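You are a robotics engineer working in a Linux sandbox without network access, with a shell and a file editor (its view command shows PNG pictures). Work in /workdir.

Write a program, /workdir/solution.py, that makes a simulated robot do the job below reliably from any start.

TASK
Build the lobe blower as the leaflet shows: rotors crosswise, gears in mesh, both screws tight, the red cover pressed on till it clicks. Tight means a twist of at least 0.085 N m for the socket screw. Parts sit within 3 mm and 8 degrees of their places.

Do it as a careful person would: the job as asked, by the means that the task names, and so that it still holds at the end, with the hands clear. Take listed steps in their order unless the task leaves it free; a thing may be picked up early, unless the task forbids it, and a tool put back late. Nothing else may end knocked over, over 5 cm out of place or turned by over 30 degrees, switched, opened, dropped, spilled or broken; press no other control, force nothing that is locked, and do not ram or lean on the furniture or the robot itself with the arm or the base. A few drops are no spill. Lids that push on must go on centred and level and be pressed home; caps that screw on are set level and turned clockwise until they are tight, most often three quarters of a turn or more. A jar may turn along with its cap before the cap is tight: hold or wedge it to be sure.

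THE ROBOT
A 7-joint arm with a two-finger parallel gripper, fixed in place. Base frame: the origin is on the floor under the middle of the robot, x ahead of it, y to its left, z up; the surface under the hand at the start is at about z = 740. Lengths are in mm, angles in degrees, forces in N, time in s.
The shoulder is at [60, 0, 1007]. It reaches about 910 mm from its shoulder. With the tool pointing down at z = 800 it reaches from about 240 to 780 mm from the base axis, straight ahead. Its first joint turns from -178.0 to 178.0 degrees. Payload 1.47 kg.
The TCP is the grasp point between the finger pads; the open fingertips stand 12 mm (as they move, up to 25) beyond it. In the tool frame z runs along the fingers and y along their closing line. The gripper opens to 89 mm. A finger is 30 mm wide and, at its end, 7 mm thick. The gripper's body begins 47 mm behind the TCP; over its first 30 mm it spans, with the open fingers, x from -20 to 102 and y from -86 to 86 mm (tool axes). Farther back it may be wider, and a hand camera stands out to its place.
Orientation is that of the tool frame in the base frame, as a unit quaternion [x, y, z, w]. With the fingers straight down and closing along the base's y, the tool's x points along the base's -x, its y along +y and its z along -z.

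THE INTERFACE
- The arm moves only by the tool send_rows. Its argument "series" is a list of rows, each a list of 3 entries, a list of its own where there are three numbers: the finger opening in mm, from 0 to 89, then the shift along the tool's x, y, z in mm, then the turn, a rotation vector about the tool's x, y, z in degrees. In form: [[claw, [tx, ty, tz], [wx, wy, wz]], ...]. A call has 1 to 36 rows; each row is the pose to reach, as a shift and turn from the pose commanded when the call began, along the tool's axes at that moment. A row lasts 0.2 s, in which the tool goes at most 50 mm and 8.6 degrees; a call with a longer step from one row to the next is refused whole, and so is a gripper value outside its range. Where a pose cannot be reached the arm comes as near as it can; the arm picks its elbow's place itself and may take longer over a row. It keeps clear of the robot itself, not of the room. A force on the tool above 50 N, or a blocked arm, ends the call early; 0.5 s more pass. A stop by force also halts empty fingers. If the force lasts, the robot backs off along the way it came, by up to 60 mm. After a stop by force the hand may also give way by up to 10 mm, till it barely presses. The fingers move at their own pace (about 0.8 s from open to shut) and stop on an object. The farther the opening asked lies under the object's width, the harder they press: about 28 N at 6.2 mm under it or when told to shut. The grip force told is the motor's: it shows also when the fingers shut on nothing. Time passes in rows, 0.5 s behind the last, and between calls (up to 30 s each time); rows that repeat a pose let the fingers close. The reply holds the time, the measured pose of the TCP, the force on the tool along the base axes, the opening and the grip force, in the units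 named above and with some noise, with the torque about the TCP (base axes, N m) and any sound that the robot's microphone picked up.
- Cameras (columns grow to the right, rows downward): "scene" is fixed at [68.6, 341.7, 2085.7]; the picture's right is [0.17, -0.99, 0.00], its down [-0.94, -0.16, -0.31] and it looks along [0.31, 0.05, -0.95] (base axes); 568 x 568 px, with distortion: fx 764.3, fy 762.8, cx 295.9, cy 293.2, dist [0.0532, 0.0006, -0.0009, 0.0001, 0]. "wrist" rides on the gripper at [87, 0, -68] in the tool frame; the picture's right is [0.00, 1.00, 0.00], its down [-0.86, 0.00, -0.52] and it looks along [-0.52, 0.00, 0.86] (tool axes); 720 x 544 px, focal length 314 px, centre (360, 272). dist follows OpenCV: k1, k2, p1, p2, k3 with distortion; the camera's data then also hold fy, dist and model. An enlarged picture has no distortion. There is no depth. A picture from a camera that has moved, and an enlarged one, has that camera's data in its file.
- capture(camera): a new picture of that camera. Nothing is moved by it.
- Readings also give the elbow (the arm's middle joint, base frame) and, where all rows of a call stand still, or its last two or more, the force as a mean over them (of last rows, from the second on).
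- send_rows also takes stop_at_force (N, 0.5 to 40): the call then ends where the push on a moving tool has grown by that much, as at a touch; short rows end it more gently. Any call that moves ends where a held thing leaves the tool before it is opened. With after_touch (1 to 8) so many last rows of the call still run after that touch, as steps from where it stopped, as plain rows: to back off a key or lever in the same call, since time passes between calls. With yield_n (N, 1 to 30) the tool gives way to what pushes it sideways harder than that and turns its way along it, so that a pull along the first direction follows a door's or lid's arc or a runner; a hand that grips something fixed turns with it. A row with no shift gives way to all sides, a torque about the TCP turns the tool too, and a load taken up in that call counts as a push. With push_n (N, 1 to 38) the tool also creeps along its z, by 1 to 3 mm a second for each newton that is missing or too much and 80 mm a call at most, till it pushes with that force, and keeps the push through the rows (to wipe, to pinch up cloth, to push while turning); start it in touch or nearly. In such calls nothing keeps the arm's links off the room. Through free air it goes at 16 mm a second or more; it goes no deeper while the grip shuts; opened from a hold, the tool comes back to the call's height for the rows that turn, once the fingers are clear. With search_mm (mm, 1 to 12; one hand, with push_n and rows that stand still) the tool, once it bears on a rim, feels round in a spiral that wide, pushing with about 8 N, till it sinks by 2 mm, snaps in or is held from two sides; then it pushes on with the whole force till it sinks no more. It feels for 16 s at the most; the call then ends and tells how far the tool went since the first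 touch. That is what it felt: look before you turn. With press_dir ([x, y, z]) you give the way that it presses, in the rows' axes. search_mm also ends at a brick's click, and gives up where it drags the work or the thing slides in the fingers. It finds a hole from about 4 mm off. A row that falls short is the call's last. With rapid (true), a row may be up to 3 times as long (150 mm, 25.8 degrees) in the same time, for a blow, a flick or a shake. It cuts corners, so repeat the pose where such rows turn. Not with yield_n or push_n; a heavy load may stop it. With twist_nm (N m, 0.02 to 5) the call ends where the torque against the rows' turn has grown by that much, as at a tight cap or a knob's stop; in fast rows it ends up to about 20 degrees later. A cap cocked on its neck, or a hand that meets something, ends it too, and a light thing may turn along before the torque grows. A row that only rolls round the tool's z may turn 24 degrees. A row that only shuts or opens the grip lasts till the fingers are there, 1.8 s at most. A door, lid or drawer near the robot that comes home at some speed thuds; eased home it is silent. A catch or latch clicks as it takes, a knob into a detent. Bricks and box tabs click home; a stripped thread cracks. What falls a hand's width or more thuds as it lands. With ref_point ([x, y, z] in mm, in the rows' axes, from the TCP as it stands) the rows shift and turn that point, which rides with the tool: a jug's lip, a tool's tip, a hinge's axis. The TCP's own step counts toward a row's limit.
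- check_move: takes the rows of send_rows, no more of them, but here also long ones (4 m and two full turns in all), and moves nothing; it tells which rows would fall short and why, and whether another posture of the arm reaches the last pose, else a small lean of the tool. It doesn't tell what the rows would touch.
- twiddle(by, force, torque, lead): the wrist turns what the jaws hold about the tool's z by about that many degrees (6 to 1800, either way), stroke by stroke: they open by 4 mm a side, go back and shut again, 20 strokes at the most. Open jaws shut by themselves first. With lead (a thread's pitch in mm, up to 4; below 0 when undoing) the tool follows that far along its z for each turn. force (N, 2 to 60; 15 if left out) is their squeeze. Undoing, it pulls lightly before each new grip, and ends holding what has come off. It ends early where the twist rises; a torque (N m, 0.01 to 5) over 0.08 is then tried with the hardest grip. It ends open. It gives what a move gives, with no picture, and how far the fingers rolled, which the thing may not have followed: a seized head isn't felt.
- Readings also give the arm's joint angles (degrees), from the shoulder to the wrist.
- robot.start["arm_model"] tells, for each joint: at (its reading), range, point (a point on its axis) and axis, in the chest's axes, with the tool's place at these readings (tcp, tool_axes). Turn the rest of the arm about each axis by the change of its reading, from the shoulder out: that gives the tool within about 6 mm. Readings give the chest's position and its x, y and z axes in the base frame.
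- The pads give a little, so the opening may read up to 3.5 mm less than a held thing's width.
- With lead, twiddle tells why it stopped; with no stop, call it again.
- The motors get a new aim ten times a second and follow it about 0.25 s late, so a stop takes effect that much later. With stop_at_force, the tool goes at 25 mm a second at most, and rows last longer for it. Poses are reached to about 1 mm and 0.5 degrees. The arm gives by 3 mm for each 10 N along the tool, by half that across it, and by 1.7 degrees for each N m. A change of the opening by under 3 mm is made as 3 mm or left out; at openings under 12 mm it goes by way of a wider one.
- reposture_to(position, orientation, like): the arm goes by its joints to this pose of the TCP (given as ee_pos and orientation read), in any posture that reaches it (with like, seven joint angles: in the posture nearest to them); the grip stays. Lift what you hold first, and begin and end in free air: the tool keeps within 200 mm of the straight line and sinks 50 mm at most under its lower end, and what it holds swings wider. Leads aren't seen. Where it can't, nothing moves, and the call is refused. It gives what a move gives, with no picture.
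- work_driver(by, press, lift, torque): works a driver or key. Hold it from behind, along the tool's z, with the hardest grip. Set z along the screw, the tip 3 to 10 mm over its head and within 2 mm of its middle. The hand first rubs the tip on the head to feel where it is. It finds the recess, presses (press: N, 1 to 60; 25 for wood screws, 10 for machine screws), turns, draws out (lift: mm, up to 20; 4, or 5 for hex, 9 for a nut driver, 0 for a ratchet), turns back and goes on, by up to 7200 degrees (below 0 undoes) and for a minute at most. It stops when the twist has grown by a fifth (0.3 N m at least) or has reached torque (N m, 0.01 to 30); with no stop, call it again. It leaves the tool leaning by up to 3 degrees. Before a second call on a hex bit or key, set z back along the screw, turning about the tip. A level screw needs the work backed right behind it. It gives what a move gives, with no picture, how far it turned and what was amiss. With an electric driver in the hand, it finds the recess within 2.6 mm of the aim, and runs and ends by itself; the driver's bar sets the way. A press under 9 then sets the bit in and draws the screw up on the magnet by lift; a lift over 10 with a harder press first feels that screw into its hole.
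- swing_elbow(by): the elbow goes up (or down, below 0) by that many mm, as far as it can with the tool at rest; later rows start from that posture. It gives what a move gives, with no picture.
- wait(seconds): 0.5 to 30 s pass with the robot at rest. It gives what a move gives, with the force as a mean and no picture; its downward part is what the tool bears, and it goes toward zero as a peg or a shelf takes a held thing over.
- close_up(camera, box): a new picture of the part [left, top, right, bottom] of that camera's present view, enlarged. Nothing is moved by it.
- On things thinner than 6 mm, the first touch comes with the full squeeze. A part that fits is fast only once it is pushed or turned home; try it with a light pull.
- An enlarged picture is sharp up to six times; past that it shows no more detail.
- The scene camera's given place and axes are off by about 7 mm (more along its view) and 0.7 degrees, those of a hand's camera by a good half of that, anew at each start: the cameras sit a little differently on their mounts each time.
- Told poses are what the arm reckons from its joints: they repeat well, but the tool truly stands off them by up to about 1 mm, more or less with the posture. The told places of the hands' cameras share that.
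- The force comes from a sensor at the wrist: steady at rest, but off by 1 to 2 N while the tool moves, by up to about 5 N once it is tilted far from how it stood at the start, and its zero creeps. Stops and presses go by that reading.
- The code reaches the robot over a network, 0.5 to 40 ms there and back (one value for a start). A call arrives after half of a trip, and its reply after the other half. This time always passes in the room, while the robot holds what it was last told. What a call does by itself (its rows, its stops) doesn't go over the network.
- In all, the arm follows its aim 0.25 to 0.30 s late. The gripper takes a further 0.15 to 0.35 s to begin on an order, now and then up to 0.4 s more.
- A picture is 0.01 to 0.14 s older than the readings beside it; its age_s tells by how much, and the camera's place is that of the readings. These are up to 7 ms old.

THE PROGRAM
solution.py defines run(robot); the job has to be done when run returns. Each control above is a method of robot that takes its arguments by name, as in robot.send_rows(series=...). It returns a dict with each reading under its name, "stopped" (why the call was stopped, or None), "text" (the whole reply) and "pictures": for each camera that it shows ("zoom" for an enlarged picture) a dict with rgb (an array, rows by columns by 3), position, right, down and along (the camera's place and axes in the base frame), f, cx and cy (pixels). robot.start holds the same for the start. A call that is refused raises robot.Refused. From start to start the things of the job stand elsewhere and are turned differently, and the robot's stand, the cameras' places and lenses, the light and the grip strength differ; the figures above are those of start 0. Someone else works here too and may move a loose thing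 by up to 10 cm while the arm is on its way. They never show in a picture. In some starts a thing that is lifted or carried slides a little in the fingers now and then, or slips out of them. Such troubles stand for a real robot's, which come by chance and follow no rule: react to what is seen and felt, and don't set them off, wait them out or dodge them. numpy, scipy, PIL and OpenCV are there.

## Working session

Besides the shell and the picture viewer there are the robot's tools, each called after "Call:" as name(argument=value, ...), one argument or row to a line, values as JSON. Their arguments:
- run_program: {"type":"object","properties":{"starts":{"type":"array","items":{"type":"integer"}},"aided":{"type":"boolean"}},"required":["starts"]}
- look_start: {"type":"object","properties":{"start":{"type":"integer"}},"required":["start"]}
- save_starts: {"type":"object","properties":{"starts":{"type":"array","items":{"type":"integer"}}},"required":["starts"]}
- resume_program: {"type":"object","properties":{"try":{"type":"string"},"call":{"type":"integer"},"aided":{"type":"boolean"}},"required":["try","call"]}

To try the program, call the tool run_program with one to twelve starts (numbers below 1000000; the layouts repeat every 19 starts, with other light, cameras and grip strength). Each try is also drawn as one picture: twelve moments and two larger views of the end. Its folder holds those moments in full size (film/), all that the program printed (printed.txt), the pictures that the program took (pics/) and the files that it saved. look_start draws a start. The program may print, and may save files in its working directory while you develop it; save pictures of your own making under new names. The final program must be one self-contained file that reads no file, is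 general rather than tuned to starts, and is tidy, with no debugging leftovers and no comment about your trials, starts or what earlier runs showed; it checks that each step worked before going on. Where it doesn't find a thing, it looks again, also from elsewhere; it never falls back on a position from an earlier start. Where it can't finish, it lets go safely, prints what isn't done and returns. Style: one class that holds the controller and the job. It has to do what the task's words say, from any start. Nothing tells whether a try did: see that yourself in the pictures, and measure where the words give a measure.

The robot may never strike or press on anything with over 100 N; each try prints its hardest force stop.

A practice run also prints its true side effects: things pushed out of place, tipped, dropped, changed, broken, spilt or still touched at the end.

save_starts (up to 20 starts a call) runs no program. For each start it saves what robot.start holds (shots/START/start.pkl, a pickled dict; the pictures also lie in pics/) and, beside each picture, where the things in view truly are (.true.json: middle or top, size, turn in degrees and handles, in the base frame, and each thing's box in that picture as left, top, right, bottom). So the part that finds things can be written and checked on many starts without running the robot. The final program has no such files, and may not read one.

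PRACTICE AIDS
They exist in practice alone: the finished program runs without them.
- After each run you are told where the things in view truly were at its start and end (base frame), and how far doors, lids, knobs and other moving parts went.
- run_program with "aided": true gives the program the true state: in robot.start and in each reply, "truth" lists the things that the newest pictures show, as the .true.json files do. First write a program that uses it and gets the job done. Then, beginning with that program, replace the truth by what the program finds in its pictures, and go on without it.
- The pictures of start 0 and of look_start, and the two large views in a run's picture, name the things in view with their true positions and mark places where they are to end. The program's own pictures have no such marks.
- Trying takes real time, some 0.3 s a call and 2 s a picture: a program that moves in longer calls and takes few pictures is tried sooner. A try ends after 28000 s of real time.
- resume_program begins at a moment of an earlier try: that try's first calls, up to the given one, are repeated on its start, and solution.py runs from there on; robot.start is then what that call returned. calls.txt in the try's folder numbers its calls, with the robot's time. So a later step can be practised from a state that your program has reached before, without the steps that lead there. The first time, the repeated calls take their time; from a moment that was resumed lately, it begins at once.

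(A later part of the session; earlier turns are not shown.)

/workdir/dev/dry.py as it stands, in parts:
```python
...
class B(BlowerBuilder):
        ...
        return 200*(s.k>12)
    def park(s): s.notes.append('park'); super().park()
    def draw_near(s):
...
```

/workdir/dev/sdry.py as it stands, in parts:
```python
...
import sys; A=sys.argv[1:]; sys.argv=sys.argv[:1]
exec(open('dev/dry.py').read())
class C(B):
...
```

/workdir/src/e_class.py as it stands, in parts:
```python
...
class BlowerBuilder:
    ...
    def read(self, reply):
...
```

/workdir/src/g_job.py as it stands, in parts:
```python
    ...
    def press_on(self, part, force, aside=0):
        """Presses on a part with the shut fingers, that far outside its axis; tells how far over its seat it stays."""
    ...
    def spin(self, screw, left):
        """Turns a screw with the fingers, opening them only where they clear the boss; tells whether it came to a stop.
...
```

```bash
cd /workdir; cat src/g_job.py
```

```text
    # -------------------------------------------------------------------------- handling

    def attempt(self, action, *arguments, tries=10):
        """Does a step, and takes it up again from a safe pose each time that something goes wrong."""
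        for count in range(1, tries + 1):
            try:
                if count > 1:
                    self.back_off()
                if count % 4 == 0:
                    self.review()
                if count > 1 and self.held:
                    self.study_grip()
                return action(*arguments)
            except self.troubles as trouble:
                if count == tries:
                    raise
                print(f"Trying again, as {trouble}.")

    def review(self):
        """Looks at all loose things again, as any of them may have been moved."""
        if self.held:
            self.put_away()
        for thing in self.others():
            if thing.kind in GRASPS and thing.seat is None:
                self.find(thing)

    def back_off(self):
        """Frees the hand and takes it up, with what it holds."""
        self.aim = self.tool
        if not self.held:
            self.set_opening(max(self.opening, self.reply["opening"] + 6))
        self.rise()

    def fetch(self, part, seats, sweep=0):
        """Takes a part so that it can go to all these seats, by way of a handier place if need be."""
        for _ in range(12):
            if self.held:
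                if self.held is part and self.hold.fits and all(
                        self.best_seat(part.kind, seat, self.grip, self.width, self.cloud(), sweep)[0] > 0
                        for seat in seats):
                    return
                self.park()
            if part.lost:
                self.find(part)
            planned = part.pose
            grasp, self.opening = self.choose_grasp(part, seats, sweep)
            if tilt_of(part.pose) > 20:
                self.grasp(part, grasp)
                continue
            goal = part.pose @ inv(grasp.grip)
            top = self.above(goal)
            self.travel(next(self.free([self.above(goal @ flat(z=-apart(goal, top)[0]))]), top))
            if not self.spot(part):
                self.find(part)
            elif all(np.less(apart(planned, part.pose), (3, 5))):
                self.grasp(part, grasp)
        raise RuntimeError(f"the {part.kind} couldn't be taken")

    def grasp(self, part, grasp):
        """Comes down on a part, takes hold and lifts it; for a thin one the fingertips first feel for the bench."""
        goal = part.pose @ inv(grasp.grip)
        part.failed.append(grasp.name)
        if apart(part.pose, part.home)[0] < 8 and tilt_of(part.pose) < 5:
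            part.home = flat(*part.pose[:3, 3], yaw_of(part.home))
        self.travel(self.above(goal))
        part.lost = tilt_of(part.pose) > 10
        self.descend(shifted(goal, 2 * way_up(goal)))
        self.settle(goal, 0.6)
        if self.lowest(goal, self.opening) < 1.2:
            self.straight(shifted(goal, 2 * UP))
            tare = self.rest()
            self.press(shifted(goal, -2 * UP), 2.5, tare, 0.7)
            self.ease(tare)
            self.settle(shifted(goal, (self.tool[2, 3] + 0.4 - goal[2, 3]) * UP))
        self.set_opening(0)
        if not -4.5 < self.reply["opening"] - grasp.width < 3:
            raise RuntimeError(f"the fingers missed the {part.kind}")
        self.held, self.hold, self.width, part.lost = part, grasp, grasp.width, False
        miss = (inv(self.tool) @ part.pose - grasp.grip)[:3, 3]
        self.grip = righted(part.kind, shifted(grasp.grip, miss * (1, 0, 1)), -UP)
        self.rise()
        self.study_grip()

    def holding(self, pose, foot):
        """The tool's pose that has the held part over a pose, with its foot at this height over the bench."""
        return shifted(pose, (self.table + foot - pose[2, 3]) * UP) @ inv(self.grip)

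    def hover(self, pose, foot):
        """Brings the held part straight down to just over a height; tells the load on the tool there."""
        self.travel(self.above(self.holding(pose, foot + 9), self.load()))
        self.descend(self.holding(pose, foot + 9))
        self.measure_grip()
        self.descend(self.holding(pose, foot + 4))
        self.settle(self.holding(pose, foot + 3))
        return self.rest()

    def descend(self, goal):
        """Goes straight to a pose near the parts, ready to stop at a touch."""
        if self.straight(goal, 5, stop_at_force=6) and apart(self.tool, goal)[0] > 3:
            raise RuntimeError("the hand met something on its way down")

    def lower(self, pose, way):
        """Puts the held part down at a pose, feeling its way in at each gate; tells how far short it stays."""
        foot, entry = pose[2, 3] - self.table, way.entry * self.base.pose[:3, 0]
        tare = self.hover(shifted(pose, entry), [*way.gates, foot][0])
        for index, (gate, below) in enumerate(zip(way.gates, [*way.gates[1:], foot])):
            nudge, tare = self.feel_through(shifted(pose, entry * (index == 0)), gate, way, tare)
            pose = pose @ (flat(*nudge[:3, 3]) if self.held.kind in ("rotor", "gear") else nudge)
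            if gate - below > 12 and way.push < 15:
                self.straight(self.holding(pose, below + 3), 3, stop_at_force=5)
        short = self.press(self.holding(pose, foot - 1.5), way.push, tare) - 1.5
        self.ease(tare)
        return short

    def feel_through(self, pose, gate, way, tare):
        """Tries the held part at and round a pose till it passes a gate; tells the nudge that did it and the free load.

        While the part is still free of everything, the grip on it is measured afresh after each round."""
        across, outside = unit(self.grip[1, :3] * (1, 1, 0)), gate == way.gates[0]
        rounds = nudges(way.twist, across)[:4 if outside else 2] if self.hold.fits else [swings(across)]
        if self.held.kind == "cover" and not outside:
            rounds.insert(0, self.steered(tare))
        touching = False
        for index, tries in enumerate(rounds):
            if index and outside:
                self.rise()
                self.study_grip()
                tare, touching = self.hover(pose, gate), False
            for nudge in tries:
                if not outside:
                    nudge = nudge @ frame(turn=np.degrees(np.cross(nudge[:3, 3], UP)) / way.guide)
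                if touching:
                    self.straight(shifted(self.tool, 2.5 * UP))
                self.straight(self.holding(pose @ nudge, self.held.pose[2, 3] - self.table))
                through = self.holding(pose @ nudge, gate - way.depth)
                touching = self.press(through, way.feel, tare, min(way.feel / 4, 2), 170) > 1
                if not touching:
                    return nudge, tare
        raise RuntimeError(f"the {self.held.kind} doesn't go in")

    def steered(self, tare):
        """Ever smaller nudges that shift and turn the cover outwards where its rim has just borne on the boss."""
        nudge = np.eye(4)
        for size in 0.5 * 0.92 ** np.arange(14):
            yield nudge
            borne, cover = self.wrench - tare, self.held.pose
            moment = borne[3:] + np.cross((self.tool - cover)[:3, 3], borne[:3])
            x, y, _ = np.cross(UP, moment) @ cover[:3, :3] / max(borne[2], 1)
            end = np.clip(x / PITCH, -1, 1)
            outwards = unit(np.array([x - end * PITCH, y, 0]))
            nudge = nudge @ flat(*size * outwards, size * end * outwards[1])

    def release(self):
        """Opens the fingers and takes them up and away."""
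        self.held = None
        self.set_opening(self.width + 6)
        self.rise()

    def park(self):
        """Stands the held part in its rack or on the bench, lets it tip upright there, or else lays it down."""
        part = self.held
        self.study_grip()
        for tilt in (90,) if self.hold.tilt == 90 else (*TIPPING.get(part.kind, (0,)), 90):
            pose = self.parking(part, self.spots(part, tilt == 90), self.grip, self.width, tilt)
            if pose is not None:
                break
        else:
            raise RuntimeError(f"there is no place to put the {part.kind}")
        gates = [MODELS[RACKS[part.kind]].height] if part.kind in RACKS and not tilt else []
        if gates:
            hole = SimpleNamespace(kind=HOLES[part.kind], pose=flat(*pose[:2, 3], self.table + gates[0]))
            self.travel(self.above(pose @ inv(self.grip), self.load()))
            self.spot(hole)
            pose = shifted(pose, (hole.pose - pose)[:3, 3] * (1, 1, 0))
        if self.lower(pose, way_in(gates, 3 if self.hold.fits else 2.5, 4)) > 4:
            raise RuntimeError(f"the {part.kind} doesn't come down")
        part.pose, part.lost = pose, tilt > 0
        self.release()

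    def put_away(self):
        """Parks the held part or, if that fails, sets it down over the nearest free spot."""
        try:
            self.park()
        except self.troubles:
            self.back_off()
            if self.held:
                azimuth, radius = polar([*self.spots(self.held), self.tool][0])[:2]
                self.travel(self.above(from_polar(azimuth, radius, self.table, polar(self.tool)[3]), self.load()))
                self.set_down()

    def set_down(self):
        """Lets the held part go on whatever is under it."""
        self.aim = self.tool
        self.straight(shifted(self.tool, -self.lowest(self.tool, self.width, self.load()) * UP), 5, stop_at_force=4)
        self.held.lost = True
        self.release()

    # -------------------------------------------------------------------------- building

    def sight_base(self, tool):
        """Measures the base afresh from where it shows well, near the pose in which the hand is to work."""
        ahead = heading(yaw_of(tool))
        tool = self.above(shifted(tool, (self.base.pose[:3, 3] - tool[:3, 3]) * (1, 1, 0)), self.load())
        poses = [shifted(tool, x * ahead + y * np.cross(UP, ahead) + rise * UP)
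                 for x, y, rise in product((70, 10, -50, -100), (0, 55, -55, 110, -110), (8, 25))]
        poses.sort(key=lambda pose: apart(pose, shifted(tool, -50 * ahead))[0] / 12
                   - (8 if self.held else 3) * np.log1p(self.outlook(self.base, pose)))
        for pose in islice(self.free(poses), 2):
            self.travel(pose)
            if self.spot(self.base):
                break
        else:
            self.find(self.base, self.tool[2, 3] - self.table + 40)

    def seat_for(self, seat, sweep=0):
        """The pose in which the held part best goes to a seat on the base, after a fresh look at the base."""
        for fresh in (False, True):
            goal = self.base.pose @ seat
            worth, pose = self.best_seat(self.held.kind, goal, self.grip, self.width, self.cloud(), sweep)
            if worth < 0:
                raise RuntimeError(f"the {self.held.kind} can't reach its place as it is held")
            if not fresh:
                self.sight_base(pose @ inv(self.grip))
        return pose

    def install(self, step):
        """Puts a part in its place on the base, presses it home and makes sure that it sits there."""
        if step.part is None:
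            step.part = min((thing for thing in self.things if thing.kind == step.kind and thing.seat is None),
                            key=lambda thing: (thing.lost, apart(thing.pose, self.base.pose)[0]))
        part = step.part
        step.doubts += part.seat is not None
        if step.doubts > 1:
            self.sight_base(self.tool)
            part.lost, step.doubts = not np.isfinite(self.standing(part, step.seat)), 0
            if part.lost or step.kind != "screw":
                part.seat = None
        if part.seat is None:
            self.fetch(part, [self.base.pose @ step.drop])
            pose = self.seat_for(step.drop)
            self.clicked = False
            short = self.lower(pose, step.way)
            if short > 1.5 and step.kind != "screw" and step.press_at is None:
                if short > 10 or self.standing(part, step.seat) > PLAY.get(step.kind, 1.3):
                    raise RuntimeError(f"the {step.kind} doesn't go home")
                short = 0
            if step.kind == "casing":
                self.draw_near()
            part.seat = step.seat
            part.pose = self.base.pose @ shifted(step.drop, max(short, 0) * UP)
            self.release()
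        if step.kind in ("bearing", "dowel"):
            return self.press_home(part, step.press_at)
        if step.kind == "screw":
            return self.run_down(part)
        if self.sits(part):
            return
        if step.press_at is not None:
            self.press_home(part, step.press_at)
        if step.press_at is None or not self.sits(part):
            raise RuntimeError(f"the {step.kind} doesn't sit in its place")

    def draw_near(self):
        """Slides the base by the casing towards the robot, if the far screw would be out of the key's reach."""
        azimuth, radius = max((polar(self.base.pose @ flat(*hole))[:2] for hole in SCREW_HOLES), key=lambda p: p[1])
        cloud = self.cloud(*(thing for thing in self.things if thing is self.base or thing.seat is not None))
        for way in np.arange(min(radius - 660, 42), 8, -5):
            shift = -way * heading(azimuth)
            if gap(moved(inv(shifted(self.base.pose, shift)), cloud), MODELS["base"].solids).min() > 12:
                start = self.tool
                for _ in range(2):
                    left = shift - (self.tool - start)[:3, 3] * (1, 1, 0)
                    self.straight(shifted(self.aim, left), 3, stop_at_force=35)
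                self.straight(self.tool)
                self.move_base(shifted(self.base.pose, (self.tool[:3, 3] - start[:3, 3]) * (1, 1, 0)))
                return

    def standing(self, part, seat):
        """How far over a seat on the base a part shows from where the hand is; infinite if it doesn't show."""
        seat = self.base.pose @ seat
        view = self.close_up(part, 12)
        rises = np.arange(-2, 16, 0.5)
        rise = rises[match(view, self.eye, part.kind, seat, rises[:, None] * UP, 0.5)[0].argmax()]
        spread = (0.4, 0.4, 2, 0.3, 0.3, 1)
        pose, agree = max((fit([view], self.eye, part.kind, shifted(seat, start * UP), spread, (1.5, 0.7))
                           for start in (rise, 0)), key=lambda found: found[1])
        return pose[2, 3] - seat[2, 3] if agree > 0.45 else np.inf

    def sits(self, part):
        """Whether a part shows in its place; the cover also has to have clicked."""
        if part.kind == "cover" and not self.clicked:
            return False
        rise, play = self.standing(part, part.seat), PLAY.get(part.kind, 1.3)
        if rise > play:
            self.sight_base(self.tool)
            rise = min(rise, self.standing(part, part.seat))
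        if np.isfinite(rise):
            part.pose = self.base.pose @ shifted(part.seat, rise * (rise > play) * UP)
        return rise <= play

    def over(self, part, height, yaw, opening):
        """The upright tool pose with the fingertips on a part's axis, this high over the bench."""
        return flat(*part.pose[:2, 3], self.table + height + fingertip(opening), yaw) @ FINGERS_DOWN

    def press_on(self, part, force, aside=0):
        """Presses on a part with the shut fingers, that far outside its axis; tells how far over its seat it stays."""
        goal = self.over(part, part.seat[2, 3] + MODELS[part.kind].height, yaw_of(self.tool), 0)
        goal = goal @ flat(np.copysign(aside, (part.pose - self.base.pose)[:3, 3] @ goal[:3, 0]))
        near = shifted(goal, (max(part.pose[2, 3] - self.table - part.seat[2, 3], 0) + 4) * UP)
        self.opening = 0.0
        self.travel(self.above(goal))
        self.rest()
        self.straight(near, 5, stop_at_force=5)
        self.settle(self.aim)
        tare = self.rest()
        self.press(shifted(goal, 0.5 * UP), force, tare, 1.3)
        if part.kind != "cover" or self.clicked:
            force = min(self.wrench[2] - tare[2] + 6, force)
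        short = self.press(shifted(goal, -2.5 * UP), force, tare, 1.3) - 2.5
        missing = short < -2 and self.wrench[2] - tare[2] < 3
        self.ease(tare)
        part.pose = self.base.pose @ shifted(part.seat, max(short, 0) * UP)
        self.rise()
        if missing:
            raise RuntimeError(f"the {part.kind} isn't felt in its place")
        return short

    def press_home(self, part, aside):
        if self.press_on(part, 44, aside) > 1.5:
            raise RuntimeError(f"the {part.kind} doesn't bear on its seat")

    # ---------------------------------------------------------------------------- screws

    def roll(self, pose_at, start, end, **options):
        """Runs through the poses for angles from start to end, which differ by a turn about the tool's z."""
        angles = np.linspace(start, end, int(abs(end - start) / 22) + 2)
        return self.send([pose_at(angle) for angle in (*angles[1:], end)], **options)

    def run_down(self, screw):
        """Turns a screw in till its head is down, feeling before and after how high it stands."""
        left = self.press_on(screw, 5)
        if left > 6.8:
            screw.seat = None
            raise RuntimeError("the screw stands beside its thread")
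        if not self.spin(screw, left) or self.press_on(screw, 5) > 1.2:
            raise RuntimeError("the screw's head isn't down")

    def spin(self, screw, left):
        """Turns a screw with the fingers, opening them only where they clear the boss; tells whether it came to a stop.

        left is how far it has to go, at a millimetre a turn."""
        side = yaw_of(self.base.pose) + np.degrees(np.arctan2(SCREW_HOLES[1][1], SCREW_HOLES[1][0] - PITCH))
        strokes = [(stroke, start) for stroke, start in product((90, 180, 270), side + np.arange(0, 360, 90))
                   if self.can_turn([self.over(screw, 84, start - part, 10) for part in range(0, stroke + 1, 45)])]
        if not strokes:
            raise RuntimeError("the screw is out of the fingers' reach")
        stroke, start = max(strokes)
        self.opening = 16.0
        self.travel(self.above(self.over(screw, 84, start, 10)))
        stops = 0
        while stops < 2 and left > -2.5:
            height = 73.2 + np.clip(left - 1.8, 0, 4)
            self.straight(self.over(screw, height, start, 10), 4, stop_at_force=8)
            self.settle(self.over(screw, height, start, 10), 0.6)
            self.set_opening(0)
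            if not 6 < self.reply["opening"] < 13:
                raise RuntimeError("the fingers missed the screw")
            stopped = self.roll(lambda angle: self.over(screw, max(height - (start - angle) / 360, 73), angle, 10),
                                start, start - stroke, twist_nm=0.06)
            turned = (start + 5 - yaw_of(self.tool)) % 360 - 5
            left, stops = left - turned / 360, stops + 1 if stopped and turned < 90 else int(stopped)
            self.set_opening(16)
            self.straight(self.over(screw, 84, start - turned, 10))
            self.roll(lambda angle: self.over(screw, 84, angle, 10), start - turned, start)
        self.rise()
        return stops == 2

    @staticmethod
    def can_turn(poses):
        arms = [posture(pose) for pose in poses]
        return all(arms) and abs(np.diff([arm.joints[6] for arm in arms])).max() < 180

    def tighten(self, step):
        """Sets the key into a screw's head and turns it clockwise till the screw is tight."""
        sockets = [self.base.pose @ shifted(part.seat, 56 * UP) for part in self.things if part.kind == "screw"]
        self.fetch(self.the("key"), sockets, KEY_SWEEP)
        for tries in nudges(0, heading(90)):
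            seat = self.seat_for(shifted(step.seat, 56 * UP), KEY_SWEEP)
            for nudge in tries:
                tare = self.hover(seat @ nudge, 77)
                self.press(self.holding(seat @ nudge, 70), 6, tare, 1.5)
                tight = self.stroke()
                self.rise()
                if tight:
                    return
        raise RuntimeError("the key doesn't take the screw")

    def stroke(self):
        """Turns the key clockwise through its sweep; tells whether it met a tight screw.

        The sensor's zero wanders as the hand turns, so a twist counts only if it falls off on the way back."""
        free, turned = self.turn_key(0), 0
        while turned < KEY_SWEEP:
            peak, turned = self.turn_key(-4), turned + 4
            if peak - free > TIGHT:
                free, last = peak, np.inf
                while last - free > 15:
                    last, free, turned = free, self.turn_key(4), turned - 4
                    if peak - free > 0.75 * TIGHT:
                        return True
        self.turn_key(4)
        return False

    def turn_key(self, angle):
        """Turns the key about its bit and tells the twist on it."""
        axis = flat(*self.held.pose[:3, 3])
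        goal = axis @ flat(yaw=angle) @ inv(axis) @ self.aim
        self.send([between(self.aim, goal, 0.5)] + [goal] * 3)
        return self.wrench[5] + np.cross(self.tool[:3, 3] - axis[:3, 3], self.wrench[:3])[2]

    def put_back(self):
        """Returns the key to its rack."""
        key = self.the("key")
        self.fetch(key, [key.home])
        self.park()

    # ------------------------------------------------------------------------------- run

    def build(self):
        """Does the whole job; where it can't, it lets go and prints what is left."""
        lower_works, screws, upper_works = plan()
        tasks = [("find the parts", self.survey, ())]
        tasks += [(f"fit a {step.kind}", self.install, (step,)) for step in lower_works + screws]
        tasks += [("tighten a screw", self.tighten, (step,)) for step in screws]
        tasks += [("put the key back", self.put_back, ())]
        tasks += [(f"fit a {step.kind}", self.install, (step,)) for step in upper_works]
        for index, (_, action, arguments) in enumerate(tasks):
            try:
                self.attempt(action, *arguments)
            except self.troubles as trouble:
                print(f"Giving up, as {trouble}. Not done: {', '.join(task[0] for task in tasks[index:])}.")
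                break
        else:
            print("The blower is built.")
        self.withdraw()

    def withdraw(self):
        """Puts down what is still held and takes the hand clear."""
        for action in (self.back_off, self.put_away, self.set_down):
            try:
                if self.held or action == self.back_off:
                    action()
            except self.troubles as trouble:
                print(f"Letting go another way, as {trouble}.")
        self.straight(shifted(self.tool, 60 * UP))
```

```bash
cd /workdir; python3 - <<'E'
s=open('dev/dry.py').read()
s=s.replace("    def park(s): s.notes","    def spin(s,screw,left):\n        super().spin(screw,-2); return True\n    def press_on(s,part,force,aside=0):\n        super().press_on(part,force,aside); return 0\n    def park(s): s.notes")
open('dev/dry.py','w').write(s)
E
(timeout 500 python3 dev/dry.py 8 > /tmp/d8.txt 2>&1 &) ; timeout 500 python3 dev/dry.py 0 > /tmp/d0.txt 2>&1; sleep 5; tail -n 20 /tmp/d8.txt /tmp/d0.txt; cat src/h_run.py; cat dev/log.py
```

```text
==> /tmp/d8.txt <==
L 8 The blower is built.
    bea bea dow dow cas rot rot hea scr scr7 key21 park bea bea-21! park bea gea gea-7 cov7 sim 792 cpu 27 bad 0

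==> /tmp/d0.txt <==
L 0 The blower is built.
    bea-7 bea-21! park bea dow dow cas21 rot rot hea scr scr7 key21 park bea bea-35! park bea gea gea cov sim 839 cpu 28 bad 0


def run(robot):
    BlowerBuilder(robot).build()


# ---- development only
import time, pickle, traceback, functools
np.set_printoptions(precision=2,suppress=True,linewidth=250)
NAMES={'blower base plate':'base','rotor casing':'casing','head plate':'head plate','sealed bearing':'bearing','dowel pin':'dowel','lobe rotor':'rotor','timing gear':'gear','socket screw':'screw','gear cover':'cover','hex key':'key'}
def xyz(T): return np.r_[T[:3,3],yaw_of(T),tilt_of(T)].round(2)
CAP=3000
LOG=open('log.txt','w',buffering=1)
class Proxy:
    def __init__(s,r): ME.append(s); s.r=r; s.start=r.start; s.Refused=r.Refused; s.n=0; s.t=r.start.get('t',0); s.truth=[]; s.depth=0; s.pics=0; s.seen={}
    def log(s,*a): print('%5d %6.1f'%(s.n,s.t),'  '*s.depth,*a,file=LOG)
    def __getattr__(s,name):
        def call(**k):
            try: r=getattr(s.r,name)(**k)
            except s.Refused as e: s.log('REFUSED',name,e); raise
            s.n+=1; s.t=r.get('t',s.t)
            if s.t>CAP: raise KeyError('time cap')
            if name in('capture','close_up'):
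                s.pics+=1; s.truth=r.get('truth') or []
            h=re.findall(r'heard:[^\n]*',r.get('text',''))
            if h: s.log('HEARD',h)
            if r.get('stopped'): s.log('STOP',name,r['stopped'][:110],'F',r.get('wrist_force'))
            return r
        return call
def traced(name,show=lambda s,a,r:'',enter=None):
    f=getattr(BlowerBuilder,name)
    def g(s,*a,**k):
        R=s.robot; c=time.process_time()
        if enter: R.log('>',name,enter(s,a)); R.depth+=1
        try: r=f(s,*a,**k)
        except Exception as e:
            if enter: R.depth-=1
            if not getattr(e,'told',0): R.log('RAISE',name,repr(e)); e.told=1
            raise
        if enter: R.depth-=1
        t=show(s,a,r); c=time.process_time()-c
        if t: R.log(name,t,'cpu %.0f'%c if c>3 else '')
        return r
    setattr(BlowerBuilder,name,g)
def truth_of(s,t,pose=None):
    pose=t.pose if pose is None else pose; c=moved(pose,(0,0,MODELS[t.kind].height/2)); L=[x for x in s.robot.truth if NAMES.get(x['name'])==t.kind]
    if not L: return ''
    x=min(L,key=lambda x:norm(x['centre']-c)); p=MODELS[t.kind].period
    return 'TRUE d=%s dyaw=%.1f tilt=%s/%.1f z=%s'%((x['centre']-c).round(1),wrap(x['yaw']-yaw_of(pose),p) if p else 0,x['tilt'],tilt_of(pose),np.array(x['foot_top_z'])-740)
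_fit=fit; AG=[]
def fit(*a,**k):
    r=_fit(*a,**k); AG.append(round(float(r[1]),2)); return r
def ag():
    r=AG[-3:]; AG.clear(); return r
def slip(s):
    g=getattr(s,'g0',s.grip); return '%s %s'%((s.grip[:3,3]-g[:3,3]).round(1),turn_of(s.grip@inv(g)).round(1))
_mg=BlowerBuilder.measure_grip
def mg(s,*a,**k): s.g0=s.grip.copy(); s.clr=k.get('clear',False); return _mg(s,*a,**k)
BlowerBuilder.measure_grip=mg
def dump(s,fn):
    pickle.dump(({k:v for k,v in s.__dict__.items() if k not in('robot','reply','overview')}),open(fn,'wb'))
traced('survey',lambda s,a,r:'\n'+'\n'.join('      %s %s %s'%(t.kind,xyz(t.pose),'LOST'*t.lost) for t in s.things),lambda s,a:'')
traced('calibrate',lambda s,a,r:'%s %s base %s'%(s.eye[:3,3]-EYE[:3,3],turn_of(s.eye@inv(EYE)),xyz(s.base.pose))+truth_of(s,s.base))
traced('spot',lambda s,a,r:'%s %s pic %d %s %s %s'%(a[0].kind,r,s.robot.pics,ag(),xyz(a[0].pose),truth_of(s,a[0])))
traced('measure_grip',lambda s,a,r:'%s pic %d %s %s op %s %s'%('CLR'*s.clr+str(r)[0],s.robot.pics,ag(),slip(s),s.reply['opening'],truth_of(s,s.held,s.tool@s.grip)))
traced('standing',lambda s,a,r:'%s %s pic %d %s %s'%(a[0].kind,round(r,1),s.robot.pics,ag(),truth_of(s,a[0],s.base.pose@a[1])))
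traced('choose_grasp',lambda s,a,r:'%s %s op %s fits %s tilt %s pinch %s r %.0f'%(a[0].kind,r[0].name,r[1],r[0].fits,r[0].tilt,r[0].pinch-fingertip(r[0].width)*UP,polar(a[0].pose)[1]))
traced('press',lambda s,a,r:'z %.1f short %.1f F %s/%.0f op %s'%(moved(s.tool,s.working_point())[2]-s.table,r,(s.wrench-a[2])[:3].round(1),a[1],s.reply['opening']))
traced('turn_key',lambda s,a,r:'%s z %.1f F %s M %.0f'%(a[0],s.held.pose[2,3]-s.table,s.wrench[:3],r))
traced('roll',lambda s,a,r:'yaw %.0f stopped %s op %s'%(yaw_of(s.tool),r,s.reply['opening']) if s.opening==0 else '')
traced('recognise_part',lambda s,a,r:'%s %s %s %s'%(a[0].kind,r,xyz(a[0].pose),truth_of(s,a[0])))
_mo=make_out
def make_out(views,eye,kind,guesses,floors):
    r=_mo(views,eye,kind,guesses,floors); ME[0].log('make_out',len(views),'pic',ME[0].pics,middle_of(kind,guesses[0]).round(),' '.join('%.0f:%.1f(%.2f)'%(tilt_of(w.pose),w.evidence,w.agree) for w in r[:3])); return r
ME=[]
for n in('find','put_away','park','run_down','spin','press_on','tighten','install','put_back','back_off','draw_near','withdraw','review'):
    traced(n,enter=lambda s,a:getattr(a[0],'kind','') if a else '')
for n in('travel','grasp','fetch','lower','hover','read'): traced(n)
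import copy
CTX=open('ctx.pkl','wb')
def keep(name):
    f=getattr(BlowerBuilder,name)
    def g(s,*a,**k):
        st=copy.deepcopy(({k:v for k,v in s.__dict__.items() if k not in('robot','reply','overview')},a,k)); op=s.reply['opening']; n=s.robot.pics; r=None
        try: r=f(s,*a,**k); return r
        finally: pickle.dump(dict(name=name,state=st,opening=op,pic=n+1,last=s.robot.pics,truth=s.robot.truth,result=r,call=s.robot.n,grip=s.grip),CTX); CTX.flush()
    setattr(BlowerBuilder,name,g)
for n in('spot','measure_grip','standing','find'): keep(n)
def run(robot):
    s=BlowerBuilder(Proxy(robot))
    global print
    import builtins; _p=builtins.print
    def print(*a,**k):
        if k: return _p(*a,**k)
        s.robot.log('PRINT',*a)
        if not a[0].startswith('Trying'): _p(a[0][:110])
    try: s.build()
    except Exception: traceback.print_exc(file=LOG); print('CRASH',traceback.format_exc()[-400:])
    s.robot.log('END cpu',round(time.process_time()),'pics',s.robot.pics); dump(s,'end.pkl')
```

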